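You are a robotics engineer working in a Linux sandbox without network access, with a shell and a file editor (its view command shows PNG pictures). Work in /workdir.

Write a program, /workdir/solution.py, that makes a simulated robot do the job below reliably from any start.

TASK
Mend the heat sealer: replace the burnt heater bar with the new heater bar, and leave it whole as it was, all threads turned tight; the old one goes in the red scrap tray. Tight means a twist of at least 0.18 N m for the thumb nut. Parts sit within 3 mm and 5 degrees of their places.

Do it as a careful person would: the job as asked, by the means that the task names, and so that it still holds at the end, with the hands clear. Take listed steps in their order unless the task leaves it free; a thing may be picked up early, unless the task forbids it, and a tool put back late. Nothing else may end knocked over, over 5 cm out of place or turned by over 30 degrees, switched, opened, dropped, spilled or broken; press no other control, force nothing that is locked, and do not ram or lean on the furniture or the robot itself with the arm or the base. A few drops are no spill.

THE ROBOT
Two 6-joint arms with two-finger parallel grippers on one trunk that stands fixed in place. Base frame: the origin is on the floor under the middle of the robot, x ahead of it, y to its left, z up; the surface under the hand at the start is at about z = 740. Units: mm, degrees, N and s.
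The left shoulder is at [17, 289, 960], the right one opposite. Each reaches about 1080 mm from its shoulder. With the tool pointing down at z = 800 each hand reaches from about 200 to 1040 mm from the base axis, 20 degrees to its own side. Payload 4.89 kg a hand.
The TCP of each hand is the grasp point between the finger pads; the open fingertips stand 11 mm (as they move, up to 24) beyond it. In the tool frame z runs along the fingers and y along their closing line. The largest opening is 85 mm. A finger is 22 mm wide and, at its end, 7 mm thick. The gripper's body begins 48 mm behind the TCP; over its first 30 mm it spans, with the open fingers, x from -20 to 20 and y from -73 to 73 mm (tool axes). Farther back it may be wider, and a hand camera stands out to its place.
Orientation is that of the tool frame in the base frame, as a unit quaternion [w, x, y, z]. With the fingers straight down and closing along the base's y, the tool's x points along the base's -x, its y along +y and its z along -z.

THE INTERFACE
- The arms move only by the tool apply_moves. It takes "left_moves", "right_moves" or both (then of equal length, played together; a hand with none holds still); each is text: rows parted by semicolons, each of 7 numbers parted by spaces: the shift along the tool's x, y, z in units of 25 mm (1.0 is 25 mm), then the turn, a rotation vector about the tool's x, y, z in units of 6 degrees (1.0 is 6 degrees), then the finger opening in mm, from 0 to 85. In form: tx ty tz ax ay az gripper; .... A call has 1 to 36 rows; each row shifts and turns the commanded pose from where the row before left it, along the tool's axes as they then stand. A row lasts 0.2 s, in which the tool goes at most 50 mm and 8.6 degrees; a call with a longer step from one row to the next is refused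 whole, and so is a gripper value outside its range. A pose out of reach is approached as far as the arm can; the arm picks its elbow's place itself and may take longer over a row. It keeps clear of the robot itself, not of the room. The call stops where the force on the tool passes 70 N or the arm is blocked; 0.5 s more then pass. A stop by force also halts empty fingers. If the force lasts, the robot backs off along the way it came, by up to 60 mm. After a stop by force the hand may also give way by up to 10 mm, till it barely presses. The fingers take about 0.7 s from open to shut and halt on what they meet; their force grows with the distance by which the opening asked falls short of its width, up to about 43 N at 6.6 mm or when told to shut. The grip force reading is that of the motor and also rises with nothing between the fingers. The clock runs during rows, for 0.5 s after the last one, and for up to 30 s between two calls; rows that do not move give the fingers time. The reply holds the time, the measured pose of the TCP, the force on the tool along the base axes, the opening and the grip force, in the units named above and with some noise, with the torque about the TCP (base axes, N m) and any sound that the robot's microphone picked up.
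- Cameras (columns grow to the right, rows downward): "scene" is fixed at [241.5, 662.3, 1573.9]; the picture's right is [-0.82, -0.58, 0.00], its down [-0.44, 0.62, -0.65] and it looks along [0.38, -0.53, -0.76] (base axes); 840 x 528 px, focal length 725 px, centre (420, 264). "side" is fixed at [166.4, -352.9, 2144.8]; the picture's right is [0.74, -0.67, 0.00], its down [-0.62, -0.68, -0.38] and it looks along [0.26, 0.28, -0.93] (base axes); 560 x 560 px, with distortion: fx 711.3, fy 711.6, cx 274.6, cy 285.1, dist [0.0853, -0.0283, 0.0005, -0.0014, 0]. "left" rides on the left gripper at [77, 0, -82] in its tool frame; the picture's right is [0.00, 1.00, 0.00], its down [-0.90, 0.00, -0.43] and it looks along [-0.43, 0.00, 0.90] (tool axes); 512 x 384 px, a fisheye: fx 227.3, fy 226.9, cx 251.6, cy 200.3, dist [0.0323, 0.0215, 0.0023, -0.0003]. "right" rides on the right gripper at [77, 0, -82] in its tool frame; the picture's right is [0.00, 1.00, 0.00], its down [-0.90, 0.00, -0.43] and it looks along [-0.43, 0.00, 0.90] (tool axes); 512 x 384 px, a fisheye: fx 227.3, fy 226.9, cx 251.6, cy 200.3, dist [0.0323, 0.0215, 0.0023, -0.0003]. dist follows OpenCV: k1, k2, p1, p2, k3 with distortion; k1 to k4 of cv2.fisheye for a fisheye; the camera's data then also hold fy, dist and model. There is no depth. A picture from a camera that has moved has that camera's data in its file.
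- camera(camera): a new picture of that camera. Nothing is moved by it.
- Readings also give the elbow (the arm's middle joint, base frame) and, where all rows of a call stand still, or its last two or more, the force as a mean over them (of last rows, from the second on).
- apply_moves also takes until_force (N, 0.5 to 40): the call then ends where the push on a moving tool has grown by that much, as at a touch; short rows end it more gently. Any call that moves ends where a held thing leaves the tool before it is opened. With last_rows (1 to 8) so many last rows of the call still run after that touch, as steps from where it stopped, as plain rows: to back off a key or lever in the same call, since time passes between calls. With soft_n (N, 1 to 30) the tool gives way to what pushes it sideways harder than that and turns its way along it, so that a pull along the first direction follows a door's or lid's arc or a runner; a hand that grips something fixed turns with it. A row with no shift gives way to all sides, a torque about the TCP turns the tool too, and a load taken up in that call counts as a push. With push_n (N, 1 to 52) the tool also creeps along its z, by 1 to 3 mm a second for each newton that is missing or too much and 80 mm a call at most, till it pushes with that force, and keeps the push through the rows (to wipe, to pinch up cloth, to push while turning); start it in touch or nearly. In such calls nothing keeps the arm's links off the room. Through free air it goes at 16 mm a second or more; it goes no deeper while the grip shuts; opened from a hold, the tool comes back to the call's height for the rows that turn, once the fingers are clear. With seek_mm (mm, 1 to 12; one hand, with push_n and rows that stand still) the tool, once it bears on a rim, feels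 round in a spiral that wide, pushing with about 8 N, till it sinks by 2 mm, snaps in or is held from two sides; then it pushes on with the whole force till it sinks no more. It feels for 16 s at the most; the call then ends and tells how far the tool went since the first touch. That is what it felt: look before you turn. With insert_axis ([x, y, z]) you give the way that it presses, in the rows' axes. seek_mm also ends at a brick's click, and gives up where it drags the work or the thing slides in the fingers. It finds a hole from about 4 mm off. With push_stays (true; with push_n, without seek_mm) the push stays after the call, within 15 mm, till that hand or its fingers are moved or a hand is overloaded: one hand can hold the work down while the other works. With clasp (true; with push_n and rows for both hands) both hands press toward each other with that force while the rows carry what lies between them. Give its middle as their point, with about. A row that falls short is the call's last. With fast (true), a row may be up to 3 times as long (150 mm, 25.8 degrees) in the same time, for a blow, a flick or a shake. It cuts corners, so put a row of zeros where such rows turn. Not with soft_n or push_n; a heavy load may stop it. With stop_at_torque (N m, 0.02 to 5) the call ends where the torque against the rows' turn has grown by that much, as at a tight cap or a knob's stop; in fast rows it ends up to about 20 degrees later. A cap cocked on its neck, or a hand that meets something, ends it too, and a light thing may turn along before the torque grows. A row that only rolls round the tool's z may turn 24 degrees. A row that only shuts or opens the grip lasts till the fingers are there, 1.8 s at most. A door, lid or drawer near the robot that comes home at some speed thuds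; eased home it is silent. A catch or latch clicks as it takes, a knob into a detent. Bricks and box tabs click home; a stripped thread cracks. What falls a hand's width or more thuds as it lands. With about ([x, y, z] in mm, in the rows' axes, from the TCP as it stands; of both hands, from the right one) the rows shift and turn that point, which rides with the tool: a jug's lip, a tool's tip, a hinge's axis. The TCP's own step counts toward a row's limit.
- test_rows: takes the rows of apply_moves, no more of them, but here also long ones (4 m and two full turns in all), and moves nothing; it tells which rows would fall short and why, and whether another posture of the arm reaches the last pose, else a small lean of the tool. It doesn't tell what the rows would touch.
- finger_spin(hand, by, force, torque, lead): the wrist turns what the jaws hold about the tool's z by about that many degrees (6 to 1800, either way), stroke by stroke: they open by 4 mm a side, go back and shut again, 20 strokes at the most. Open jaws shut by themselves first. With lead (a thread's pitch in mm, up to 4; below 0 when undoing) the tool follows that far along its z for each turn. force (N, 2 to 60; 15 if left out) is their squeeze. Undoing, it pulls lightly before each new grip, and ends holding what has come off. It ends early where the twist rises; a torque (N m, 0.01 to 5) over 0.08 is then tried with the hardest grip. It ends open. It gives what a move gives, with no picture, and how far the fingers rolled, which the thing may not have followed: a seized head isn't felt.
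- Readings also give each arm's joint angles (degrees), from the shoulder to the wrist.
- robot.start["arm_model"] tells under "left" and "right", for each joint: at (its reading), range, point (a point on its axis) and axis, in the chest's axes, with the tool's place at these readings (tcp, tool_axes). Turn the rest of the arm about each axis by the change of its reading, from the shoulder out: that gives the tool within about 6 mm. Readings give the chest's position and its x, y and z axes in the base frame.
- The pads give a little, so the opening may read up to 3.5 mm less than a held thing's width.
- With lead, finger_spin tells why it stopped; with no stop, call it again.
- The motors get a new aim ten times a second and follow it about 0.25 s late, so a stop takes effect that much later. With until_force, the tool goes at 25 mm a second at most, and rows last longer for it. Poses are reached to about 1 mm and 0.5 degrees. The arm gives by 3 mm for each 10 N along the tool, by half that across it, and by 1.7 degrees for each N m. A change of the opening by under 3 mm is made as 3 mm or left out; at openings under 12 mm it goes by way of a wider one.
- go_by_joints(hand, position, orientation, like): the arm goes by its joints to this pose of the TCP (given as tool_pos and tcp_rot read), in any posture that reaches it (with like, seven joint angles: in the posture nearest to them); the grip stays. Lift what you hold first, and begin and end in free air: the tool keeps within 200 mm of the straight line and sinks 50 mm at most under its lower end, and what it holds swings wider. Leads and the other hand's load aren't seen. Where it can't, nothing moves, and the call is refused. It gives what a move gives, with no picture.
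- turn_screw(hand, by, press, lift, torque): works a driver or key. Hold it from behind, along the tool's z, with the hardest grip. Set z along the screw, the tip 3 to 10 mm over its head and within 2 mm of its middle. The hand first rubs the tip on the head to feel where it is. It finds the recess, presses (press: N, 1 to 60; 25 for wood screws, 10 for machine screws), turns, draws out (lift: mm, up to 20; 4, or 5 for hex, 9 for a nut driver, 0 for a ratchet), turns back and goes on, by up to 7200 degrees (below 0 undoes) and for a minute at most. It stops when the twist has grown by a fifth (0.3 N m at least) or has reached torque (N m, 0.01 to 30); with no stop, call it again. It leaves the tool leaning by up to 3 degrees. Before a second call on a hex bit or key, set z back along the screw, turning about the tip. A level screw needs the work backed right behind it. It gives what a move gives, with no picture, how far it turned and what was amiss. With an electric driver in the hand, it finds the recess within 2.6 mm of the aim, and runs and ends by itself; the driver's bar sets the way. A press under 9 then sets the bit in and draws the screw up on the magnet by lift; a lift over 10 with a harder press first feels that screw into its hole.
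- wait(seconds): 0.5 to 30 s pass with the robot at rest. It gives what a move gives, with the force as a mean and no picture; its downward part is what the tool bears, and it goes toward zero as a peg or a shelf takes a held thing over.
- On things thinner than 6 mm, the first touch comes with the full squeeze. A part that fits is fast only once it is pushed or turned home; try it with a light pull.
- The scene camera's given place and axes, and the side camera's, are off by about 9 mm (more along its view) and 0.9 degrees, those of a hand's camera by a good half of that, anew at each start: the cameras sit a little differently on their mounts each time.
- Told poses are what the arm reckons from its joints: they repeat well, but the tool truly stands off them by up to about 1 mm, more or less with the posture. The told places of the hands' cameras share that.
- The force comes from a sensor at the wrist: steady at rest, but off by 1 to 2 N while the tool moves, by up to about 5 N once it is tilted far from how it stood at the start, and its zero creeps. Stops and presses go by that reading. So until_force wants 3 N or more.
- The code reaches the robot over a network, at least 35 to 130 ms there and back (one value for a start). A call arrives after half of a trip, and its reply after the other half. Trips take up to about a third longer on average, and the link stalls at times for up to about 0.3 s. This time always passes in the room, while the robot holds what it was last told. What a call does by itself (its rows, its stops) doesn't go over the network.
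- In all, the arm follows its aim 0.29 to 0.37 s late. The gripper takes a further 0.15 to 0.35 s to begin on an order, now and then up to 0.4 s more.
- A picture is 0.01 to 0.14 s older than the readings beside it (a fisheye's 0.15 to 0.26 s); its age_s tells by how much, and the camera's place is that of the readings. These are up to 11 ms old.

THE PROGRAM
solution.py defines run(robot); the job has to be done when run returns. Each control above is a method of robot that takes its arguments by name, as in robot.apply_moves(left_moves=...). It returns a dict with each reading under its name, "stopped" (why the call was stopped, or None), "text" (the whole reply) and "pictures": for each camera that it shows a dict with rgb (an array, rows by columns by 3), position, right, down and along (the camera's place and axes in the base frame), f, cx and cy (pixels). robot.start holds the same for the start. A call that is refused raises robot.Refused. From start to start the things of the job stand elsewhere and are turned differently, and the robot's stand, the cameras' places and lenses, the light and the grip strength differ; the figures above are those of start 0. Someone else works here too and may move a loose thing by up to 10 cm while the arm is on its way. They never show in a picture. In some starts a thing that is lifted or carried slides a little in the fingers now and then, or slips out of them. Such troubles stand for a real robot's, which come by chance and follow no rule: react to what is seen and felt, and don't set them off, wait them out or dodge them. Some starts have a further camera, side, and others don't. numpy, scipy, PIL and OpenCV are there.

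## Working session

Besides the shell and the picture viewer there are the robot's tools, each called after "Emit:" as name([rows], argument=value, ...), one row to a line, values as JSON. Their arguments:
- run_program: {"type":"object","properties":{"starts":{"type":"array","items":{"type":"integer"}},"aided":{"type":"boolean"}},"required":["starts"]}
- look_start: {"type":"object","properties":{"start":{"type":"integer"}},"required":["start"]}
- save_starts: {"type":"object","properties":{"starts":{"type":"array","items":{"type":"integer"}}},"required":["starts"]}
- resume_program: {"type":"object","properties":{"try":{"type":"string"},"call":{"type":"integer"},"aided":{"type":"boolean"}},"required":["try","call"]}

Start 0 reads:
time: 0.0
left_tool_pos: [548.1, 117.1, 1070.5]
left_tcp_rot: [0.0, 0.0, 1.0, 0.0]
left_wrist_force: [0.0, 0.0, 0.0]
left_torque: [0.0, 0.0, 0.0]
left_grip_width: 85.1
left_grasp_force: 0.1
left_joint angles: [18.3, 9.8, 0.0, 90.0, 99.7, 90.0, 18.3]
left_elbow: [126.0, 391.0, 1379.1]
right_tool_pos: [575.3, -402.8, 1010.1]
right_tcp_rot: [-0.001, 0.0, 1.0, 0.0]
right_wrist_force: [0.0, 0.0, 0.0]
right_torque: [0.0, 0.0, 0.0]
right_grip_width: 85.1
right_grasp_force: 0.0
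right_joint angles: [-13.2, 4.0, 0.0, 105.7, 109.5, 90.0, -13.1]
right_elbow: [89.9, -419.9, 1384.1]
chest position: [0.2, 0.1, 959.8]
chest axes: [[1.0, 0.0, 0.0], [0.0, 1.0, 0.0], [0.0, 0.0, 1.0]]
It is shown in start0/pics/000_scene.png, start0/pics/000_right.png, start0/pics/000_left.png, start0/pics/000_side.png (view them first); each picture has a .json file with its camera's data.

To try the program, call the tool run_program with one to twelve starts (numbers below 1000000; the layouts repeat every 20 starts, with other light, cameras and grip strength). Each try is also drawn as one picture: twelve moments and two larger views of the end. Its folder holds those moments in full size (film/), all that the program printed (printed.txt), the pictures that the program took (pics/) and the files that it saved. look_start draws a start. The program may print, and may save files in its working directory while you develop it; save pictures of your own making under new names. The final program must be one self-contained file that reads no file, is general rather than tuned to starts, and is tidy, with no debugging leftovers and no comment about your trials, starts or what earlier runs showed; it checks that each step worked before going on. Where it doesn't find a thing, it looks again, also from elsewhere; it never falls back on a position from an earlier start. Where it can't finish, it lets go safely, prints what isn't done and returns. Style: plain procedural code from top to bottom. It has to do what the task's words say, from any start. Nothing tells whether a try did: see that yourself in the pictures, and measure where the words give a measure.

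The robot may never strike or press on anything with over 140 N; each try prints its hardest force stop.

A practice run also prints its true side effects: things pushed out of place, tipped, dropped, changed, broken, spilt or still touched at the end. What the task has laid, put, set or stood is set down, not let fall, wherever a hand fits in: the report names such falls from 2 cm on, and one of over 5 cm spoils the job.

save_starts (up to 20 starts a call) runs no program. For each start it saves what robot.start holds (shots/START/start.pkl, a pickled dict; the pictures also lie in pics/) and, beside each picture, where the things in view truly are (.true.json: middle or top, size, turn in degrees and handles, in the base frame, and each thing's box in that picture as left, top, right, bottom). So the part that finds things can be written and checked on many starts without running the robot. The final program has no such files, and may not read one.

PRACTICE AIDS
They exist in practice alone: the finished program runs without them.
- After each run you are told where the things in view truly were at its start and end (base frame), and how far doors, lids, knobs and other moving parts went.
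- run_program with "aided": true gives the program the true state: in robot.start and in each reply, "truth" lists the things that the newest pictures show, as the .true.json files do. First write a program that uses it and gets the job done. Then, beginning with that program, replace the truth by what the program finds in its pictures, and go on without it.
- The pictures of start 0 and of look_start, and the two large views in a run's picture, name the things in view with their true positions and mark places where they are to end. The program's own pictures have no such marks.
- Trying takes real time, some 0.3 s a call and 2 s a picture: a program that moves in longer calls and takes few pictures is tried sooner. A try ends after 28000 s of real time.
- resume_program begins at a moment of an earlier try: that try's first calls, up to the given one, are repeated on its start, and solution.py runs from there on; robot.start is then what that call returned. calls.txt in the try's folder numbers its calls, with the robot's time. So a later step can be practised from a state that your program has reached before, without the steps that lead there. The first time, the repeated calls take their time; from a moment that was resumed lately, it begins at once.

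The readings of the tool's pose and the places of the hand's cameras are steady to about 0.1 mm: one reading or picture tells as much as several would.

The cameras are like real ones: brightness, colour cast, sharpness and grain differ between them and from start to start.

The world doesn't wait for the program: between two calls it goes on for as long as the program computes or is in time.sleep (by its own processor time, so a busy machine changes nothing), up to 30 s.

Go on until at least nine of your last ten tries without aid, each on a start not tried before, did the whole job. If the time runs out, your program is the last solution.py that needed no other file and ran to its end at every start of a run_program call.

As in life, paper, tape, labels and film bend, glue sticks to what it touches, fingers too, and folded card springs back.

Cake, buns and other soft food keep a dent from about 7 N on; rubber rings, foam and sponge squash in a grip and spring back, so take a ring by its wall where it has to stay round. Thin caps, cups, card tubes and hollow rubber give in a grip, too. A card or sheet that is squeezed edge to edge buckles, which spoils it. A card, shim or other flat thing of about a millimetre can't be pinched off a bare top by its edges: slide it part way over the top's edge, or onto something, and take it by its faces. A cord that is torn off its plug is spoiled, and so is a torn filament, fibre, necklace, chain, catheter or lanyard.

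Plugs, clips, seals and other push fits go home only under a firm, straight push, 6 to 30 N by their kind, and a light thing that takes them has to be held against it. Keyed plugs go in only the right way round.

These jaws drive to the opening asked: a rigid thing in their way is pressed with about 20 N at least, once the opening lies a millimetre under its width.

```bash
cd /workdir; ls -laR . | head -50; cat start0/pics/*.json; nproc; python3 -V; pip list 2>/dev/null
```

```text
.:
total 16
drwxr-xr-x  4 agent agent 4096 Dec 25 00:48 .
drwxr-xr-x 22 root  root  4096 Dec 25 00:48 ..
drwxr-xr-x  2 agent agent 4096 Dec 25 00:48 pics
drwxr-xr-x  3 agent agent 4096 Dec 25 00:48 start0

./pics:
total 8
drwxr-xr-x 2 agent agent 4096 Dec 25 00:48 .
drwxr-xr-x 4 agent agent 4096 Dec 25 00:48 ..

./start0:
total 12
drwxr-xr-x 3 agent agent 4096 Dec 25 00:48 .
drwxr-xr-x 4 agent agent 4096 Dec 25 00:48 ..
drwxr-xr-x 2 agent agent 4096 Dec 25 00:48 pics

./start0/pics:
total 1596
drwxr-xr-x 2 agent agent   4096 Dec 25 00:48 .
drwxr-xr-x 3 agent agent   4096 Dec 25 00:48 ..
-rw-r--r-- 1 agent agent    271 Jan  1  1970 000_left.json
-rw-r--r-- 1 agent agent 294573 Jan  1  1970 000_left.png
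-rw-r--r-- 1 agent agent    265 Jan  1  1970 000_right.json
-rw-r--r-- 1 agent agent 240643 Jan  1  1970 000_right.png
-rw-r--r-- 1 agent agent    196 Jan  1  1970 000_scene.json
-rw-r--r-- 1 agent agent 608834 Jan  1  1970 000_scene.png
-rw-r--r-- 1 agent agent    274 Jan  1  1970 000_side.json
-rw-r--r-- 1 agent agent 462158 Jan  1  1970 000_side.png
{"position": [471.8, 117.3, 1151.1], "right": [-0.0004, 1.0, -0.0004], "down": [0.9023, 0.0006, 0.4311], "along": [0.4311, -0.0001, -0.9023], "f": 227.3, "cx": 251.6, "cy": 200.3, "fy": 226.9, "dist": [0.0323, 0.0215, 0.0023, -0.0003], "model": "fisheye", "age_s": 0.173}{"position": [499.0, -403.2, 1092.3], "right": [-0.0, 1.0, 0.0001], "down": [0.9029, -0.0, 0.4298], "along": [0.4298, 0.0001, -0.9029], "f": 227.3, "cx": 251.6, "cy": 200.3, "fy": 226.9, "dist": [0.0323, 0.0215, 0.0023, -0.0003], "model": "fisheye", "age_s": 0.155}{"position": [241.5, 662.3, 1573.9], "right": [-0.816, -0.5781, 0.0], "down": [-0.4384, 0.6188, -0.6518], "along": [0.3768, -0.5319, -0.7584], "f": 725.3, "cx": 420.0, "cy": 264.0, "age_s": 0.037}{"position": [166.4, -352.9, 2144.8], "right": [0.7389, -0.6738, 0.0], "down": [-0.6236, -0.6838, -0.3789], "along": [0.2553, 0.28, -0.9254], "f": 711.3, "cx": 274.6, "cy": 285.1, "fy": 711.6, "dist": [0.0853, -0.0283, 0.0005, -0.0014, 0], "model": "radial", "age_s": 0.049}2
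Python 3.13.15
```

View /workdir/start0/pics/000_scene.png

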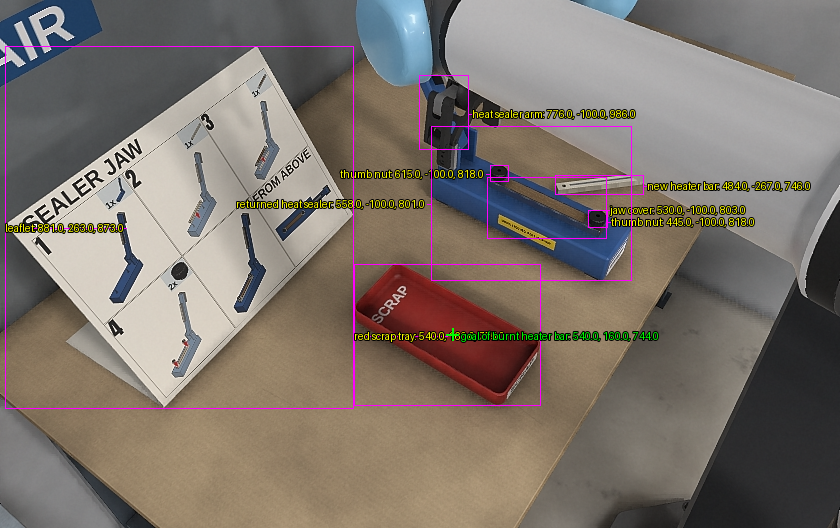

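View /workdir/start0/pics/000_right.png

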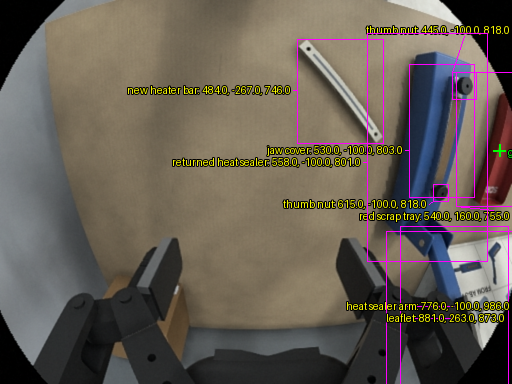

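View /workdir/start0/pics/000_left.png

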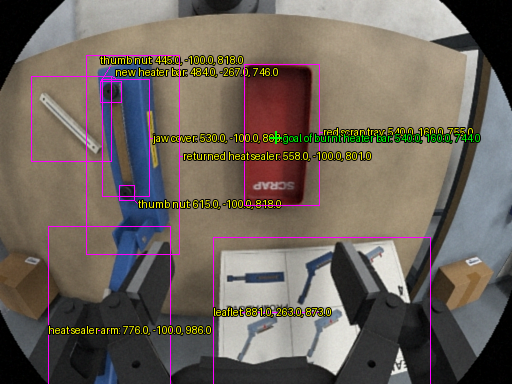

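View /workdir/start0/pics/000_side.png

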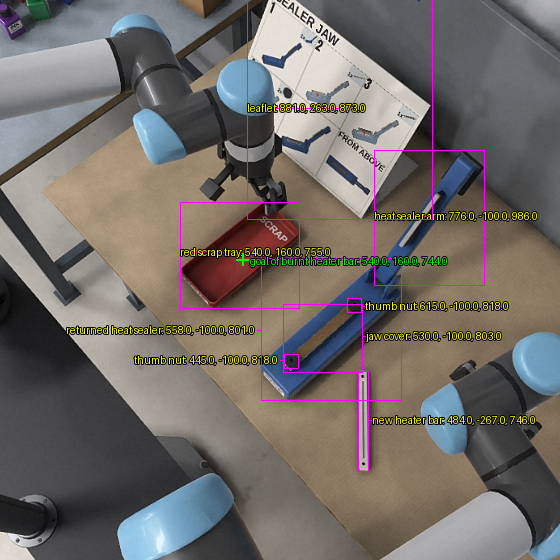

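Emit:
save_starts(starts=[0,1,2,3,4,5,6,7,8,9,10,11,12,13,14,15,16,17,18,19])

```text
shots/0: start.pkl, pics/000_scene.true.json, pics/000_right.true.json, pics/000_left.true.json, pics/000_side.true.json
shots/1: start.pkl, pics/000_scene.true.json, pics/000_right.true.json, pics/000_left.true.json, pics/000_side.true.json
shots/2: start.pkl, pics/000_scene.true.json, pics/000_right.true.json, pics/000_left.true.json, pics/000_side.true.json
shots/3: start.pkl, pics/000_scene.true.json, pics/000_right.true.json, pics/000_left.true.json, pics/000_side.true.json
shots/4: start.pkl, pics/000_scene.true.json, pics/000_right.true.json, pics/000_left.true.json, pics/000_side.true.json
shots/5: start.pkl, pics/000_scene.true.json, pics/000_right.true.json, pics/000_left.true.json, pics/000_side.true.json
shots/6: start.pkl, pics/000_scene.true.json, pics/000_right.true.json, pics/000_left.true.json, pics/000_side.true.json
shots/7: start.pkl, pics/000_scene.true.json, pics/000_right.true.json, pics/000_left.true.json, pics/000_side.true.json
shots/8: start.pkl, pics/000_scene.true.json, pics/000_right.true.json, pics/000_left.true.json, pics/000_side.true.json
shots/9: start.pkl, pics/000_scene.true.json, pics/000_right.true.json, pics/000_left.true.json, pics/000_side.true.json
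shots/10: start.pkl, pics/000_scene.true.json, pics/000_right.true.json, pics/000_left.true.json, pics/000_side.true.json
shots/11: start.pkl, pics/000_scene.true.json, pics/000_right.true.json, pics/000_left.true.json, pics/000_side.true.json
shots/12: start.pkl, pics/000_scene.true.json, pics/000_right.true.json, pics/000_left.true.json, pics/000_side.true.json
shots/13: start.pkl, pics/000_scene.true.json, pics/000_right.true.json, pics/000_left.true.json, pics/000_side.true.json
shots/14: start.pkl, pics/000_scene.true.json, pics/000_right.true.json, pics/000_left.true.json, pics/000_side.true.json
shots/15: start.pkl, pics/000_scene.true.json, pics/000_right.true.json, pics/000_left.true.json, pics/000_side.true.json
shots/16: start.pkl, pics/000_scene.true.json, pics/000_right.true.json, pics/000_left.true.json, pics/000_side.true.json
shots/17: start.pkl, pics/000_scene.true.json, pics/000_right.true.json, pics/000_left.true.json, pics/000_side.true.json
shots/18: start.pkl, pics/000_scene.true.json, pics/000_right.true.json, pics/000_left.true.json, pics/000_side.true.json
shots/19: start.pkl, pics/000_scene.true.json, pics/000_right.true.json, pics/000_left.true.json, pics/000_side.true.json
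```

```bash
cd /workdir; ls shots/0 shots/0/pics; cat shots/0/pics/000_scene.true.json; echo; python3 -c "
import pickle
d=pickle.load(open('shots/0/start.pkl','rb'))
for k,v in d.items():
    if k=='pictures':
        for c,p in v.items(): print(c,{a:(b if a!='rgb' else b.shape) for a,b in p.items()})
    else: print(k,repr(v))
"
```

```text
shots/0:
pics
start.pkl

shots/0/pics:
000_left.json
000_left.png
000_left.true.json
000_right.json
000_right.png
000_right.true.json
000_scene.json
000_scene.png
000_scene.true.json
000_side.json
000_side.png
000_side.true.json
{"time_s": 0.0, "things": [{"name": "new heater bar", "centre": [484.0, -267.0, 746.0], "size": [16.0, 194.0, 12.0], "yaw": 135.0, "tilt": 0, "foot_top_z": [740.0, 752.0], "box": [555, 175, 643, 194]}, {"name": "jaw cover", "centre": [530.0, -100.0, 803.0], "size": [23.0, 194.0, 14.0], "yaw": -90.0, "tilt": 0, "foot_top_z": [796.0, 810.0], "box": [487, 177, 606, 238]}, {"name": "thumb nut", "centre": [445.0, -100.0, 818.0], "size": [26.0, 26.0, 17.0], "yaw": -90.0, "tilt": 0, "foot_top_z": [810.0, 827.0], "box": [588, 210, 607, 227]}, {"name": "thumb nut", "centre": [615.0, -100.0, 818.0], "size": [26.0, 26.0, 17.0], "yaw": -90.0, "tilt": 0, "foot_top_z": [810.0, 827.0], "box": [490, 165, 508, 181]}, {"name": "red scrap tray", "top": [540.0, 160.0, 744.0], "size": [94.0, 234.0], "yaw": -90.0}, {"name": "heat sealer arm", "centre": [776.0, -100.0, 986.0], "handles": [[835.0, -100.0, 1077.0]], "moves": "turns", "axis": [0.0, 1.0, 0.0], "pivot": [695.0, -100.0, 846.0], "now": 120.0, "shut_open": [0.0, 120.0], "box": [419, 75, 468, 149]}, {"name": "red scrap tray", "centre": [540.0, 160.0, 755.0], "size": [110.0, 250.0, 30.0], "yaw": -90.0, "tilt": 0, "foot_top_z": [740.0, 770.0], "box": [354, 264, 540, 405]},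 {"name": "returned heat sealer", "centre": [558.0, -100.0, 801.0], "size": [84.0, 315.0, 122.0], "yaw": -90.0, "tilt": 0, "foot_top_z": [740.0, 862.0], "box": [431, 126, 631, 280]}, {"name": "leaflet", "centre": [881.0, 263.0, 873.0], "size": [420.0, 193.0, 265.0], "yaw": -87.0, "tilt": 0, "foot_top_z": [740.0, 1005.0], "box": [5, 46, 353, 408]}]}
stopped None
text 'time: 0.0\nleft_tool_pos: [548.1, 117.1, 1070.5]\nleft_tcp_rot: [0.0, 0.0, 1.0, 0.0]\nleft_wrist_force: [0.0, 0.0, 0.0]\nleft_torque: [0.0, 0.0, 0.0]\nleft_grip_width: 85.1\nleft_grasp_force: 0.1\nleft_joint angles: [18.3, 9.8, 0.0, 90.0, 99.7, 90.0, 18.3]\nleft_elbow: [126.0, 391.0, 1379.1]\nright_tool_pos: [575.3, -402.8, 1010.1]\nright_tcp_rot: [-0.001, 0.0, 1.0, 0.0]\nright_wrist_force: [0.0, 0.0, 0.0]\nright_torque: [0.0, 0.0, 0.0]\nright_grip_width: 85.1\nright_grasp_force: 0.0\nright_joint angles: [-13.2, 4.0, 0.0, 105.7, 109.5, 90.0, -13.1]\nright_elbow: [89.9, -419.9, 1384.1]\nchest position: [0.2, 0.1, 959.8]\nchest axes: [[1.0, 0.0, 0.0], [0.0, 1.0, 0.0], [0.0, 0.0, 1.0]]'
time 0.0
left_tool_pos [548.1, 117.1, 1070.5]
left_tcp_rot [0.0, 0.0, 1.0, 0.0]
left_wrist_force [0.0, 0.0, 0.0]
left_torque [0.0, 0.0, 0.0]
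left_grip_width 85.1
left_grasp_force 0.1
left_joint angles [18.3, 9.8, 0.0, 90.0, 99.7, 90.0, 18.3]
left_elbow [126.0, 391.0, 1379.1]
right_tool_pos [575.3, -402.8, 1010.1]
right_tcp_rot [-0.001, 0.0, 1.0, 0.0]
right_wrist_force [0.0, 0.0, 0.0]
right_torque [0.0, 0.0, 0.0]
right_grip_width 85.1
right_grasp_force 0.0
right_joint angles [-13.2, 4.0, 0.0, 105.7, 109.5, 90.0, -13.1]
right_elbow [89.9, -419.9, 1384.1]
chest position [0.2, 0.1, 959.8]
chest axes [[1.0, 0.0, 0.0], [0.0, 1.0, 0.0], [0.0, 0.0, 1.0]]
scene {'position': array([ 241.5,  662.3, 1573.9]), 'right': array([-0.816 , -0.5781,  0.    ]), 'down': array([-0.4384,  0.6188, -0.6518]), 'along': array([ 0.3768, -0.5319, -0.7584]), 'f': 725.3, 'cx': 420.0, 'cy': 264.0, 'age_s': 0.037, 'rgb': (528, 840, 3)}
right {'position': array([ 499. , -403.2, 1092.3]), 'right': array([-0.e+00,  1.e+00,  1.e-04]), 'down': array([ 0.9029, -0.    ,  0.4298]), 'along': array([ 4.298e-01,  1.000e-04, -9.029e-01]), 'f': 227.3, 'cx': 251.6, 'cy': 200.3, 'fy': 226.9, 'dist': array([ 0.0323,  0.0215,  0.0023, -0.0003]), 'model': 'fisheye', 'age_s': 0.155, 'rgb': (384, 512, 3)}
left {'position': array([ 471.8,  117.3, 1151.1]), 'right': array([-4.e-04,  1.e+00, -4.e-04]), 'down': array([9.023e-01, 6.000e-04, 4.311e-01]), 'along': array([ 4.311e-01, -1.000e-04, -9.023e-01]), 'f': 227.3, 'cx': 251.6, 'cy': 200.3, 'fy': 226.9, 'dist': array([ 0.0323,  0.0215,  0.0023, -0.0003]), 'model': 'fisheye', 'age_s': 0.173, 'rgb': (384, 512, 3)}
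side {'position': array([ 166.4, -352.9, 2144.8]), 'right': array([ 0.7389, -0.6738,  0.    ]), 'down': array([-0.6236, -0.6838, -0.3789]), 'along': array([ 0.2553,  0.28  , -0.9254]), 'f': 711.3, 'cx': 274.6, 'cy': 285.1, 'fy': 711.6, 'dist': array([ 0.0853, -0.0283,  0.0005, -0.0014,  0.    ]), 'model': 'radial', 'age_s': 0.049, 'rgb': (560, 560, 3)}
arm_model {'left': {'at': [18.31, 9.78, 0.0, 89.99, 99.75, 89.99, 18.31], 'range': [[-170.0, 170.0], [-95.0, 112.0], [0.0, 0.0], [2.0, 164.0], [-66.0, 273.0], [-170.0, 170.0], [-175.0, 175.0]], 'point': [[60.0, 420.0, 0.0], [16.7, 289.0, 0.0], [16.7, 289.0, 0.0], [126.4, 390.7, 418.8], [493.1, 269.3, 352.3], [453.2, 148.8, 352.3], [548.1, 117.3, 252.3]], 'axis': [[0.0, 0.0, -1.0], [0.3141, 0.9494, 0.0], [0.0, 0.0, 0.0], [0.3141, 0.9494, 0.0], [-0.3141, -0.9494, 0.0], [0.9494, -0.3141, -0.0003], [0.0004, 0.0001, 1.0]], 'slides': [False, False, False, False, False, False, False], 'tcp': [548.1, 117.3, 110.2], 'tool_axes': [[-1.0, -0.0001, 0.0004], [-0.0001, 1.0, -0.0001], [-0.0004, -0.0001, -1.0]]}, 'right': {'at': [-13.15, 3.96, 0.0, 105.66, 109.51, 90.02, -13.12], 'range': [[-170.0, 170.0], [-95.0, 112.0], [0.0, 0.0], [2.0, 164.0], [-66.0, 273.0], [-170.0, 170.0], [-175.0, 175.0]], 'point': [[60.0, -420.0, 0.0], [91.4, -285.6, 0.0], [91.4, -285.6, 0.0], [90.2, -419.9, 424.0], [449.7, -503.9, 292.4], [478.6, -380.2, 292.4], [575.8, -403.0, 192.2]], 'axis': [[0.0, 0.0, 1.0], [0.2276, 0.9738, 0.0], [0.0, 0.0, 0.0], [0.2276, 0.9738, 0.0], [-0.2276, -0.9738, 0.0], [-0.9738, 0.2276, 0.0019], [-0.0019, 0.0001, -1.0]], 'slides': [False, False, False, False, False, False, False], 'tcp': [575.5, -402.9, 50.1], 'tool_axes': [[-1.0, 0.0005, 0.0019], [0.0005, 1.0, 0.0001], [-0.0019, 0.0001, -1.0]]}}
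```

```bash
cd /workdir; python3 -c "
import json,glob,pickle
for s in range(20):
    seen={}
    for f in glob.glob(f'shots/{s}/pics/*.true.json'):
        j=json.load(open(f))
        L=j if isinstance(j,list) else j.get('things',j)
        for t in L:
            seen[(t['name'],str(t.get('middle',t.get('top'))))]={k:v for k,v in t.items() if k!='box'}
    d=pickle.load(open(f'shots/{s}/start.pkl','rb'))
    print('==',s,d['left_tool_pos'],d['right_tool_pos'],d['chest position'],list(d['pictures']))
    for k in sorted(seen): print('  ',seen[k])
" | head -150
```

```text
== 0 [548.1, 117.1, 1070.5] [575.3, -402.8, 1010.1] [0.2, 0.1, 959.8] ['scene', 'right', 'left', 'side']
   {'name': 'heat sealer arm', 'centre': [776.0, -100.0, 986.0], 'handles': [[835.0, -100.0, 1077.0]], 'moves': 'turns', 'axis': [0.0, 1.0, 0.0], 'pivot': [695.0, -100.0, 846.0], 'now': 120.0, 'shut_open': [0.0, 120.0]}
   {'name': 'jaw cover', 'centre': [530.0, -100.0, 803.0], 'size': [23.0, 194.0, 14.0], 'yaw': -90.0, 'tilt': 0, 'foot_top_z': [796.0, 810.0]}
   {'name': 'leaflet', 'centre': [881.0, 263.0, 873.0], 'size': [420.0, 193.0, 265.0], 'yaw': -87.0, 'tilt': 0, 'foot_top_z': [740.0, 1005.0]}
   {'name': 'new heater bar', 'centre': [484.0, -267.0, 746.0], 'size': [16.0, 194.0, 12.0], 'yaw': 135.0, 'tilt': 0, 'foot_top_z': [740.0, 752.0]}
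   {'name': 'red scrap tray', 'centre': [540.0, 160.0, 755.0], 'size': [110.0, 250.0, 30.0], 'yaw': -90.0, 'tilt': 0, 'foot_top_z': [740.0, 770.0]}
   {'name': 'red scrap tray', 'top': [540.0, 160.0, 744.0], 'size': [94.0, 234.0], 'yaw': -90.0}
   {'name': 'returned heat sealer', 'centre': [558.0, -100.0, 801.0], 'size': [84.0, 315.0, 122.0], 'yaw': -90.0, 'tilt': 0, 'foot_top_z': [740.0, 862.0]}
   {'name': 'thumb nut', 'centre': [615.0, -100.0, 818.0], 'size': [26.0, 26.0, 17.0], 'yaw': -90.0, 'tilt': 0, 'foot_top_z': [810.0, 827.0]}
== 1 [643.6, 247.3, 1009.8] [548.1, -342.5, 1027.8] [-0.0, -0.1, 959.9] ['scene', 'right', 'left', 'side']
   {'name': 'heat sealer arm', 'centre': [776.0, -50.0, 986.0], 'handles': [[835.0, -50.0, 1077.0]], 'moves': 'turns', 'axis': [0.0, 1.0, 0.0], 'pivot': [695.0, -50.0, 846.0], 'now': 120.0, 'shut_open': [0.0, 120.0]}
   {'name': 'jaw cover', 'centre': [530.0, -50.0, 803.0], 'size': [23.0, 194.0, 14.0], 'yaw': -90.0, 'tilt': 0, 'foot_top_z': [796.0, 810.0]}
   {'name': 'leaflet', 'centre': [907.0, 340.0, 873.0], 'size': [420.0, 193.0, 265.0], 'yaw': -97.0, 'tilt': 0, 'foot_top_z': [740.0, 1005.0]}
   {'name': 'new heater bar', 'centre': [596.0, -235.0, 746.0], 'size': [16.0, 194.0, 12.0], 'yaw': -63.0, 'tilt': 0, 'foot_top_z': [740.0, 752.0]}
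   {'name': 'red scrap tray', 'centre': [540.0, 210.0, 755.0], 'size': [110.0, 250.0, 30.0], 'yaw': -90.0, 'tilt': 0, 'foot_top_z': [740.0, 770.0]}
   {'name': 'red scrap tray', 'top': [540.0, 210.0, 744.0], 'size': [94.0, 234.0], 'yaw': -90.0}
   {'name': 'returned heat sealer', 'centre': [558.0, -50.0, 801.0], 'size': [84.0, 315.0, 122.0], 'yaw': -90.0, 'tilt': 0, 'foot_top_z': [740.0, 862.0]}
   {'name': 'thumb nut', 'centre': [615.0, -50.0, 818.0], 'size': [26.0, 26.0, 17.0], 'yaw': -90.0, 'tilt': 0, 'foot_top_z': [810.0, 827.0]}
== 2 [585.9, 152.2, 1033.9] [628.5, -306.3, 1104.0] [-0.1, -0.1, 960.0] ['scene', 'right', 'left', 'side']
   {'name': 'heat sealer arm', 'centre': [776.0, -50.0, 986.0], 'handles': [[835.0, -50.0, 1077.0]], 'moves': 'turns', 'axis': [0.0, 1.0, 0.0], 'pivot': [695.0, -50.0, 846.0], 'now': 120.0, 'shut_open': [0.0, 120.0]}
   {'name': 'jaw cover', 'centre': [530.0, -50.0, 803.0], 'size': [23.0, 194.0, 14.0], 'yaw': -90.0, 'tilt': 0, 'foot_top_z': [796.0, 810.0]}
   {'name': 'leaflet', 'centre': [872.0, 338.0, 873.0], 'size': [420.0, 193.0, 265.0], 'yaw': -109.0, 'tilt': 0, 'foot_top_z': [740.0, 1005.0]}
   {'name': 'new heater bar', 'centre': [602.0, -211.0, 746.0], 'size': [16.0, 194.0, 12.0], 'yaw': 28.0, 'tilt': 0, 'foot_top_z': [740.0, 752.0]}
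   {'name': 'red scrap tray', 'centre': [540.0, 210.0, 755.0], 'size': [110.0, 250.0, 30.0], 'yaw': -90.0, 'tilt': 0, 'foot_top_z': [740.0, 770.0]}
   {'name': 'red scrap tray', 'top': [540.0, 210.0, 744.0], 'size': [94.0, 234.0], 'yaw': -90.0}
   {'name': 'returned heat sealer', 'centre': [557.0, -50.0, 801.0], 'size': [84.0, 315.0, 122.0], 'yaw': -90.0, 'tilt': 0, 'foot_top_z': [740.0, 862.0]}
   {'name': 'thumb nut', 'centre': [615.0, -50.0, 818.0], 'size': [26.0, 26.0, 17.0], 'yaw': -90.0, 'tilt': 0, 'foot_top_z': [810.0, 827.0]}
== 3 [545.8, 127.5, 1074.5] [554.8, -365.6, 1070.0] [0.2, -0.0, 960.1] ['scene', 'right', 'left', 'side']
   {'name': 'heat sealer arm', 'centre': [676.0, -100.0, 986.0], 'handles': [[735.0, -100.0, 1077.0]], 'moves': 'turns', 'axis': [0.0, 1.0, 0.0], 'pivot': [595.0, -100.0, 846.0], 'now': 120.0, 'shut_open': [0.0, 120.0]}
   {'name': 'jaw cover', 'centre': [430.0, -100.0, 803.0], 'size': [23.0, 194.0, 14.0], 'yaw': -90.0, 'tilt': 0, 'foot_top_z': [796.0, 810.0]}
   {'name': 'leaflet', 'centre': [728.0, 181.0, 873.0], 'size': [420.0, 193.0, 265.0], 'yaw': -99.0, 'tilt': 0, 'foot_top_z': [740.0, 1005.0]}
   {'name': 'new heater bar', 'centre': [375.0, -281.0, 746.0], 'size': [16.0, 194.0, 12.0], 'yaw': 180.0, 'tilt': 0, 'foot_top_z': [740.0, 752.0]}
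   {'name': 'red scrap tray', 'centre': [440.0, 160.0, 755.0], 'size': [110.0, 250.0, 30.0], 'yaw': -90.0, 'tilt': 0, 'foot_top_z': [740.0, 770.0]}
   {'name': 'red scrap tray', 'top': [440.0, 160.0, 744.0], 'size': [94.0, 234.0], 'yaw': -90.0}
   {'name': 'returned heat sealer', 'centre': [458.0, -100.0, 801.0], 'size': [84.0, 315.0, 122.0], 'yaw': -90.0, 'tilt': 0, 'foot_top_z': [740.0, 862.0]}
   {'name': 'thumb nut', 'centre': [515.0, -100.0, 818.0], 'size': [26.0, 26.0, 17.0], 'yaw': -90.0, 'tilt': 0, 'foot_top_z': [810.0, 827.0]}
== 4 [625.5, 161.5, 1013.8] [538.2, -257.3, 1018.9] [0.0, -0.0, 959.9] ['scene', 'right', 'left', 'side']
   {'name': 'heat sealer arm', 'centre': [776.0, -50.0, 986.0], 'handles': [[835.0, -50.0, 1077.0]], 'moves': 'turns', 'axis': [0.0, 1.0, 0.0], 'pivot': [695.0, -50.0, 846.0], 'now': 120.0, 'shut_open': [0.0, 120.0]}
   {'name': 'jaw cover', 'centre': [530.0, -50.0, 803.0], 'size': [23.0, 194.0, 14.0], 'yaw': -90.0, 'tilt': 0, 'foot_top_z': [796.0, 810.0]}
   {'name': 'leaflet', 'centre': [877.0, 316.0, 873.0], 'size': [420.0, 193.0, 265.0], 'yaw': -104.0, 'tilt': 0, 'foot_top_z': [740.0, 1005.0]}
   {'name': 'new heater bar', 'centre': [522.0, -211.0, 746.0], 'size': [16.0, 194.0, 12.0], 'yaw': -118.0, 'tilt': 0, 'foot_top_z': [740.0, 752.0]}
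   {'name': 'red scrap tray', 'centre': [540.0, 210.0, 755.0], 'size': [110.0, 250.0, 30.0], 'yaw': -90.0, 'tilt': 0, 'foot_top_z': [740.0, 770.0]}
   {'name': 'red scrap tray', 'top': [540.0, 210.0, 744.0], 'size': [94.0, 234.0], 'yaw': -90.0}
   {'name': 'returned heat sealer', 'centre': [557.0, -50.0, 801.0], 'size': [84.0, 315.0, 122.0], 'yaw': -90.0, 'tilt': 0, 'foot_top_z': [740.0, 862.0]}
   {'name': 'thumb nut', 'centre': [615.0, -50.0, 818.0], 'size': [26.0, 26.0, 17.0], 'yaw': -90.0, 'tilt': 0, 'foot_top_z': [810.0, 827.0]}
== 5 [680.7, 386.4, 1080.6] [505.5, -242.2, 1037.9] [0.2, 0.1, 960.0] ['scene', 'right', 'left', 'side']
   {'name': 'heat sealer arm', 'centre': [776.0, 0.0, 986.0], 'handles': [[835.0, 0.0, 1077.0]], 'moves': 'turns', 'axis': [0.0, 1.0, 0.0], 'pivot': [695.0, 0.0, 846.0], 'now': 120.0, 'shut_open': [0.0, 120.0]}
   {'name': 'jaw cover', 'centre': [530.0, 0.0, 803.0], 'size': [23.0, 194.0, 14.0], 'yaw': -90.0, 'tilt': 0, 'foot_top_z': [796.0, 810.0]}
   {'name': 'leaflet', 'centre': [883.0, 229.0, 873.0], 'size': [420.0, 193.0, 265.0], 'yaw': -87.0, 'tilt': 0, 'foot_top_z': [740.0, 1005.0]}
   {'name': 'new heater bar', 'centre': [517.0, -137.0, 746.0], 'size': [16.0, 194.0, 12.0], 'yaw': -56.0, 'tilt': 0, 'foot_top_z': [740.0, 752.0]}
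   {'name': 'red scrap tray', 'centre': [540.0, 260.0, 755.0], 'size': [110.0, 250.0, 30.0], 'yaw': -90.0, 'tilt': 0, 'foot_top_z': [740.0, 770.0]}
   {'name': 'red scrap tray', 'top': [540.0, 260.0, 744.0], 'size': [94.0, 234.0], 'yaw': -90.0}
   {'name': 'returned heat sealer', 'centre': [558.0, 0.0, 801.0], 'size': [84.0, 315.0, 122.0], 'yaw': -90.0, 'tilt': 0, 'foot_top_z': [740.0, 862.0]}
   {'name': 'thumb nut', 'centre': [615.0, 0.0, 818.0], 'size': [26.0, 26.0, 17.0], 'yaw': -90.0, 'tilt': 0, 'foot_top_z': [810.0, 827.0]}
== 6 [575.6, 272.7, 1109.1] [541.0, -144.4, 1049.0] [0.0, 0.2, 959.7] ['scene', 'right', 'left', 'side']
   {'name': 'heat sealer arm', 'centre': [776.0, 50.0, 986.0], 'handles': [[835.0, 50.0, 1077.0]], 'moves': 'turns', 'axis': [0.0, 1.0, 0.0], 'pivot': [695.0, 50.0, 846.0], 'now': 120.0, 'shut_open': [0.0, 120.0]}
   {'name': 'jaw cover', 'centre': [530.0, 50.0, 803.0], 'size': [23.0, 194.0, 14.0], 'yaw': -90.0, 'tilt': 0, 'foot_top_z': [796.0, 810.0]}
   {'name': 'leaflet', 'centre': [868.0, 410.0, 873.0], 'size': [420.0, 193.0, 265.0], 'yaw': -99.0, 'tilt': 0, 'foot_top_z': [740.0, 1005.0]}
   {'name': 'new heater bar', 'centre': [552.0, -104.0, 746.0], 'size': [16.0, 194.0, 12.0], 'yaw': 35.0, 'tilt': 0, 'foot_top_z': [740.0, 752.0]}
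   {'name': 'red scrap tray', 'centre': [540.0, 310.0, 755.0], 'size': [110.0, 250.0, 30.0], 'yaw': -90.0, 'tilt': 0, 'foot_top_z': [740.0, 770.0]}
   {'name': 'red scrap tray', 'top': [540.0, 310.0, 744.0], 'size': [94.0, 234.0], 'yaw': -90.0}
   {'name': 'returned heat sealer', 'centre': [558.0, 50.0, 801.0], 'size': [84.0, 315.0, 122.0], 'yaw': -90.0, 'tilt': 0, 'foot_top_z': [740.0, 862.0]}
   {'name': 'thumb nut', 'centre': [615.0, 50.0, 818.0], 'size': [26.0, 26.0, 17.0], 'yaw': -90.0, 'tilt': 0, 'foot_top_z': [810.0, 827.0]}
== 7 [538.5, 154.4, 1039.8] [502.3, -247.4, 1111.5] [-0.0, -0.0, 959.9] ['scene', 'right', 'left', 'side']
   {'name': 'heat sealer arm', 'centre': [826.0, -50.0, 986.0], 'handles': [[885.0, -50.0, 1077.0]], 'moves': 'turns', 'axis': [0.0, 1.0, 0.0], 'pivot': [745.0, -50.0, 846.0], 'now': 120.0, 'shut_open': [0.0, 120.0]}
   {'name': 'jaw cover', 'centre': [580.0, -50.0, 803.0], 'size': [23.0, 194.0, 14.0], 'yaw': -90.0, 'tilt': 0, 'foot_top_z': [796.0, 810.0]}
   {'name': 'new heater bar', 'centre': [510.0, -278.0, 746.0], 'size': [16.0, 194.0, 12.0], 'yaw': -174.0, 'tilt': 0, 'foot_top_z': [740.0, 752.0]}
   {'name': 'red scrap tray', 'centre': [590.0, 210.0, 755.0], 'size': [110.0, 250.0, 30.0], 'yaw': -90.0, 'tilt': 0, 'foot_top_z': [740.0, 770.0]}
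   {'name': 'red scrap tray', 'top': [590.0, 210.0, 744.0], 'size': [94.0, 234.0], 'yaw': -90.0}
   {'name': 'returned heat sealer', 'centre': [607.0, -50.0, 801.0], 'size': [84.0, 315.0, 122.0], 'yaw': -90.0, 'tilt': 0, 'foot_top_z': [740.0, 862.0]}
   {'name': 'thumb nut', 'centre': [665.0, -50.0, 818.0], 'size': [26.0, 26.0, 17.0], 'yaw': -90.0, 'tilt': 0, 'foot_top_z': [810.0, 827.0]}
== 8 [543.0, 291.3, 1092.3] [564.9, -197.4, 1108.1] [0.1, 0.2, 960.0] ['scene', 'right', 'left', 'side']
   {'name': 'heat sealer arm', 'centre': [776.0, 0.0, 986.0], 'handles': [[835.0, 0.0, 1077.0]], 'moves': 'turns', 'axis': [0.0, 1.0, 0.0], 'pivot': [695.0, 0.0, 846.0], 'now': 120.0, 'shut_open': [0.0, 120.0]}
   {'name': 'jaw cover', 'centre': [530.0, 0.0, 803.0], 'size': [23.0, 194.0, 14.0], 'yaw': -90.0, 'tilt': 0, 'foot_top_z': [796.0, 810.0]}
   {'name': 'leaflet', 'centre': [834.0, 428.0, 873.0], 'size': [420.0, 193.0, 265.0], 'yaw': -90.0, 'tilt': 0, 'foot_top_z': [740.0, 1005.0]}
   {'name': 'new heater bar', 'centre': [478.0, -194.0, 746.0], 'size': [16.0, 194.0, 12.0], 'yaw': 102.0, 'tilt': 0, 'foot_top_z': [740.0, 752.0]}
   {'name': 'red scrap tray', 'centre': [540.0, 260.0, 755.0], 'size': [110.0, 250.0, 30.0], 'yaw': -90.0, 'tilt': 0, 'foot_top_z': [740.0, 770.0]}
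   {'name': 'red scrap tray', 'top': [540.0, 260.0, 744.0], 'size': [94.0, 234.0], 'yaw': -90.0}
   {'name': 'returned heat sealer', 'centre': [558.0, 0.0, 801.0], 'size': [84.0, 315.0, 122.0], 'yaw': -90.0, 'tilt': 0, 'foot_top_z': [740.0, 862.0]}
   {'name': 'thumb nut', 'centre': [615.0, 0.0, 818.0], 'size': [26.0, 26.0, 17.0], 'yaw': -90.0, 'tilt': 0, 'foot_top_z': [810.0, 827.0]}
== 9 [531.8, 292.2, 1020.7] [536.5, -163.1, 1086.1] [-0.2, -0.1, 960.2] ['scene', 'right', 'left', 'side']
   {'name': 'heat sealer arm', 'centre': [676.0, 50.0, 986.0], 'handles': [[735.0, 50.0, 1077.0]], 'moves': 'turns', 'axis': [0.0, 1.0, 0.0], 'pivot': [595.0, 50.0, 846.0], 'now': 120.0, 'shut_open': [0.0, 120.0]}
   {'name': 'jaw cover', 'centre': [430.0, 50.0, 803.0], 'size': [23.0, 194.0, 14.0], 'yaw': -90.0, 'tilt': 0, 'foot_top_z': [796.0, 810.0]}
   {'name': 'leaflet', 'centre': [785.0, 259.0, 873.0], 'size': [420.0, 193.0, 265.0], 'yaw': -104.0, 'tilt': 0, 'foot_top_z': [740.0, 1005.0]}
   {'name': 'new heater bar', 'centre': [458.0, -103.0, 746.0], 'size': [16.0, 194.0, 12.0], 'yaw': -74.0, 'tilt': 0, 'foot_top_z': [740.0, 752.0]}
   {'name': 'red scrap tray', 'centre': [440.0, 310.0, 755.0], 'size': [110.0, 250.0, 30.0], 'yaw': -90.0, 'tilt': 0, 'foot_top_z': [740.0, 770.0]}
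   {'name': 'red scrap tray', 'top': [440.0, 310.0, 744.0], 'size': [94.0, 234.0], 'yaw': -90.0}
   {'name': 'returned heat sealer', 'centre': [458.0, 50.0, 801.0], 'size': [84.0, 315.0, 122.0], 'yaw': -90.0, 'tilt': 0, 'foot_top_z': [740.0, 862.0]}
   {'name': 'thumb nut', 'centre': [515.0, 50.0, 818.0], 'size': [26.0, 26.0, 17.0], 'yaw': -90.0, 'tilt': 0, 'foot_top_z': [810.0, 827.0]}
== 10 [660.4, 398.8, 1083.2] [649.4, -180.5, 1016.1] [-0.1, 0.1, 960.0] ['scene', 'right', 'left', 'side']
   {'name': 'heat sealer arm', 'centre': [676.0, 50.0, 986.0], 'handles': [[735.0, 50.0, 1077.0]], 'moves': 'turns', 'axis': [0.0, 1.0, 0.0], 'pivot': [595.0, 50.0, 846.0], 'now': 120.0, 'shut_open': [0.0, 120.0]}
   {'name': 'jaw cover', 'centre': [430.0, 50.0, 803.0], 'size': [23.0, 194.0, 14.0], 'yaw': -90.0, 'tilt': 0, 'foot_top_z': [796.0, 810.0]}
   {'name': 'leaflet', 'centre': [726.0, 441.0, 873.0], 'size': [420.0, 193.0, 265.0], 'yaw': -75.0, 'tilt': 0, 'foot_top_z': [740.0, 1005.0]}
   {'name': 'new heater bar', 'centre': [502.0, -167.0, 746.0], 'size': [16.0, 194.0, 12.0], 'yaw': 153.0, 'tilt': 0, 'foot_top_z': [740.0, 752.0]}
   {'name': 'red scrap tray', 'centre': [440.0, 310.0, 755.0], 'size': [110.0, 250.0, 30.0], 'yaw': -90.0, 'tilt': 0, 'foot_top_z': [740.0, 770.0]}
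   {'name': 'red scrap tray', 'top': [440.0, 310.0, 744.0], 'size': [94.0, 234.0], 'yaw': -90.0}
   {'name': 'returned heat sealer', 'centre': [458.0, 50.0, 801.0], 'size': [84.0, 315.0, 122.0], 'yaw': -90.0, 'tilt': 0, 'foot_top_z': [740.0, 862.0]}
   {'name': 'taped carton', 'centre': [850.0, -500.0, 810.0], 'size': [170.0, 150.0, 140.0], 'yaw': -93.0, 'tilt': 0, 'foot_top_z': [740.0, 880.0]}
   {'name': 'thumb nut', 'centre': [515.0, 50.0, 818.0], 'size': [26.0, 26.0, 17.0], 'yaw': -90.0, 'tilt': 0, 'foot_top_z': [810.0, 827.0]}
== 11 [682.2, 351.2, 1074.2] [520.7, -207.6, 1073.5] [-0.1, 0.2, 960.0] ['scene', 'right', 'left', 'side']
   {'name': 'burnt heater bar', 'centre': [530.0, 0.0, 802.0], 'size': [16.0, 194.0, 12.0], 'yaw': -90.0, 'tilt': 0, 'foot_top_z': [796.0, 808.0]}
   {'name': 'heat sealer arm', 'centre': [776.0, 0.0, 986.0], 'handles': [[835.0, 0.0, 1077.0]], 'moves': 'turns', 'axis': [0.0, 1.0, 0.0], 'pivot': [695.0, 0.0, 846.0], 'now': 120.0, 'shut_open': [0.0, 120.0]}
   {'name': 'jaw cover', 'centre': [530.0, 0.0, 803.0], 'size': [23.0, 194.0, 14.0], 'yaw': -90.0, 'tilt': 0, 'foot_top_z': [796.0, 810.0]}
   {'name': 'leaflet', 'centre': [866.0, 252.0, 873.0], 'size': [420.0, 193.0, 265.0], 'yaw': -89.0, 'tilt': 0, 'foot_top_z': [740.0, 1005.0]}
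   {'name': 'new heater bar', 'centre': [473.0, -235.0, 746.0], 'size': [16.0, 194.0, 12.0], 'yaw': -167.0, 'tilt': 0, 'foot_top_z': [740.0, 752.0]}
   {'name': 'red scrap tray', 'centre': [540.0, 260.0, 755.0], 'size': [110.0, 250.0, 30.0], 'yaw': -90.0, 'tilt': 0, 'foot_top_z': [740.0, 770.0]}
   {'name': 'red scrap tray', 'top': [540.0, 260.0, 744.0], 'size': [94.0, 234.0], 'yaw': -90.0}
   {'name': 'returned heat sealer', 'centre': [558.0, 0.0, 801.0], 'size': [84.0, 315.0, 122.0], 'yaw': -90.0, 'tilt': 0, 'foot_top_z': [740.0, 862.0]}
   {'name': 'thumb nut', 'centre': [615.0, 0.0, 818.0], 'size': [26.0, 26.0, 17.0], 'yaw': -90.0, 'tilt': 0, 'foot_top_z': [810.0, 827.0]}
== 12 [613.3, 289.4, 1047.6] [632.2, -284.1, 1060.2] [-0.3, -0.0, 960.0] ['scene', 'right', 'left', 'side']
   {'name': 'heat sealer arm', 'centre': [826.0, -50.0, 986.0], 'handles': [[885.0, -50.0, 1077.0]], 'moves': 'turns', 'axis': [0.0, 1.0, 0.0], 'pivot': [745.0, -50.0, 846.0], 'now': 120.0, 'shut_open': [0.0, 120.0]}
   {'name': 'jaw cover', 'centre': [580.0, -50.0, 803.0], 'size': [23.0, 194.0, 14.0], 'yaw': -90.0, 'tilt': 0, 'foot_top_z': [796.0, 810.0]}
   {'name': 'leaflet', 'centre': [843.0, 380.0, 873.0], 'size': [420.0, 193.0, 265.0], 'yaw': -92.0, 'tilt': 0, 'foot_top_z': [740.0, 1005.0]}
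   {'name': 'new heater bar', 'centre': [668.0, 41.0, 746.0], 'size': [16.0, 194.0, 12.0], 'yaw': 104.0, 'tilt': 0, 'foot_top_z': [740.0, 752.0]}
   {'name': 'red scrap tray', 'centre': [590.0, 210.0, 755.0], 'size': [110.0, 250.0, 30.0], 'yaw': -90.0, 'tilt': 0, 'foot_top_z': [740.0, 770.0]}
   {'name': 'red scrap tray', 'top': [590.0, 210.0, 744.0], 'size': [94.0, 234.0], 'yaw': -90.0}
   {'name': 'returned heat sealer', 'centre': [607.0, -50.0, 801.0], 'size': [84.0, 315.0, 122.0], 'yaw': -90.0, 'tilt': 0, 'foot_top_z': [740.0, 862.0]}
   {'name': 'thumb nut', 'centre': [665.0, -50.0, 818.0], 'size': [26.0, 26.0, 17.0], 'yaw': -90.0, 'tilt': 0, 'foot_top_z': [810.0, 827.0]}
== 13 [578.5, 252.4, 1083.0] [626.0, -334.0, 1039.3] [-0.1, 0.1, 959.9] ['scene', 'right', 'left', 'side']
   {'name': 'heat sealer arm', 'centre': [826.0, 0.0, 986.0], 'handles': [[885.0, 0.0, 1077.0]], 'moves': 'turns', 'axis': [0.0, 1.0, 0.0], 'pivot': [745.0, 0.0, 846.0], 'now': 120.0, 'shut_open': [0.0, 120.0]}
   {'name': 'jaw cover', 'centre': [580.0, 0.0, 803.0], 'size': [23.0, 194.0, 14.0], 'yaw': -90.0, 'tilt': 0, 'foot_top_z': [796.0, 810.0]}
   {'name': 'leaflet', 'centre': [879.0, 381.0, 873.0], 'size': [420.0, 193.0, 265.0], 'yaw': -89.0, 'tilt': 0, 'foot_top_z': [740.0, 1005.0]}
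   {'name': 'new heater bar', 'centre': [569.0, -225.0, 746.0], 'size': [16.0, 194.0, 12.0], 'yaw': -171.0, 'tilt': 0, 'foot_top_z': [740.0, 752.0]}
   {'name': 'red scrap tray', 'centre': [590.0, 260.0, 755.0], 'size': [110.0, 250.0, 30.0], 'yaw': -90.0, 'tilt': 0, 'foot_top_z': [740.0, 770.0]}
   {'name': 'red scrap tray', 'top': [590.0, 260.0, 744.0], 'size': [94.0, 234.0], 'yaw': -90.0}
   {'name': 'returned heat sealer', 'centre': [608.0, 0.0, 801.0], 'size': [84.0, 315.0, 122.0], 'yaw': -90.0, 'tilt': 0, 'foot_top_z': [740.0, 862.0]}
   {'name': 'thumb nut', 'centre': [665.0, 0.0, 818.0], 'size': [26.0, 26.0, 17.0], 'yaw': -90.0, 'tilt': 0, 'foot_top_z': [810.0, 827.0]}
== 14 [679.7, 372.1, 1049.9] [573.4, -150.7, 1019.0] [0.1, 0.2, 960.1] ['scene', 'right', 'left', 'side']
   {'name': 'heat sealer arm', 'centre': [676.0, 0.0, 986.0], 'handles': [[735.0, 0.0, 1077.0]], 'moves': 'turns', 'axis': [0.0, 1.0, 0.0], 'pivot': [595.0, 0.0, 846.0], 'now': 120.0, 'shut_open': [0.0, 120.0]}
   {'name': 'jaw cover', 'centre': [430.0, 0.0, 803.0], 'size': [23.0, 194.0, 14.0], 'yaw': -90.0, 'tilt': 0, 'foot_top_z': [796.0, 810.0]}
   {'name': 'leaflet', 'centre': [765.0, 317.0, 873.0], 'size': [420.0, 193.0, 265.0], 'yaw': -90.0, 'tilt': 0, 'foot_top_z': [740.0, 1005.0]}
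   {'name': 'new heater bar', 'centre': [537.0, -112.0, 746.0], 'size': [16.0, 194.0, 12.0], 'yaw': -83.0, 'tilt': 0, 'foot_top_z': [740.0, 752.0]}
   {'name': 'red scrap tray', 'centre': [440.0, 260.0, 755.0], 'size': [110.0, 250.0, 30.0], 'yaw': -90.0, 'tilt': 0, 'foot_top_z': [740.0, 770.0]}
   {'name': 'red scrap tray', 'top': [440.0, 260.0, 744.0], 'size': [94.0, 234.0], 'yaw': -90.0}
   {'name': 'returned heat sealer', 'centre': [458.0, 0.0, 801.0], 'size': [84.0, 315.0, 122.0], 'yaw': -90.0, 'tilt': 0, 'foot_top_z': [740.0, 862.0]}
   {'name': 'thumb nut', 'centre': [515.0, 0.0, 818.0], 'size': [26.0, 26.0, 17.0], 'yaw': -90.0, 'tilt': 0, 'foot_top_z': [810.0, 827.0]}
== 15 [534.9, 167.1, 1063.7] [642.7, -342.1, 1057.6] [-0.1, 0.1, 960.0] ['scene', 'right', 'left', 'side']
   {'name': 'heat sealer arm', 'centre': [826.0, -100.0, 986.0], 'handles': [[885.0, -100.0, 1077.0]], 'moves': 'turns', 'axis': [0.0, 1.0, 0.0], 'pivot': [745.0, -100.0, 846.0], 'now': 120.0, 'shut_open': [0.0, 120.0]}
   {'name': 'jaw cover', 'centre': [580.0, -100.0, 803.0], 'size': [23.0, 194.0, 14.0], 'yaw': -90.0, 'tilt': 0, 'foot_top_z': [796.0, 810.0]}
   {'name': 'new heater bar', 'centre': [417.0, -154.0, 746.0], 'size': [16.0, 194.0, 12.0], 'yaw': 174.0, 'tilt': 0, 'foot_top_z': [740.0, 752.0]}
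   {'name': 'red scrap tray', 'centre': [590.0, 160.0, 755.0], 'size': [110.0, 250.0, 30.0], 'yaw': -90.0, 'tilt': 0, 'foot_top_z': [740.0, 770.0]}
   {'name': 'red scrap tray', 'top': [590.0, 160.0, 744.0], 'size': [94.0, 234.0], 'yaw': -90.0}
   {'name': 'returned heat sealer', 'centre': [607.0, -100.0, 801.0], 'size': [84.0, 315.0, 122.0], 'yaw': -90.0, 'tilt': 0, 'foot_top_z': [740.0, 862.0]}
   {'name': 'thumb nut', 'centre': [665.0, -100.0, 818.0], 'size': [26.0, 26.0, 17.0], 'yaw': -90.0, 'tilt': 0, 'foot_top_z': [810.0, 827.0]}
== 16 [540.8, 367.6, 1107.0] [557.0, -64.6, 1030.0] [-0.0, 0.0, 960.0] ['scene', 'right', 'left', 'side']
   {'name': 'heat sealer arm', 'centre': [776.0, 100.0, 986.0], 'handles': [[835.0, 100.0, 1077.0]], 'moves': 'turns', 'axis': [0.0, 1.0, 0.0], 'pivot': [695.0, 100.0, 846.0], 'now': 120.0, 'shut_open': [0.0, 120.0]}
   {'name': 'jaw cover', 'centre': [530.0, 100.0, 803.0], 'size': [23.0, 194.0, 14.0], 'yaw': -90.0, 'tilt': 0, 'foot_top_z': [796.0, 810.0]}
   {'name': 'new heater bar', 'centre': [679.0, -30.0, 746.0], 'size': [16.0, 194.0, 12.0], 'yaw': 99.0, 'tilt': 0, 'foot_top_z': [740.0, 752.0]}
   {'name': 'red scrap tray', 'centre': [540.0, 360.0, 755.0], 'size': [110.0, 250.0, 30.0], 'yaw': -90.0, 'tilt': 0, 'foot_top_z': [740.0, 770.0]}
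   {'name': 'red scrap tray', 'top': [540.0, 360.0, 744.0], 'size': [94.0, 234.0], 'yaw': -90.0}Exception ignored on flushing sys.stdout:
BrokenPipeError: [Errno 32] Broken pipe
```

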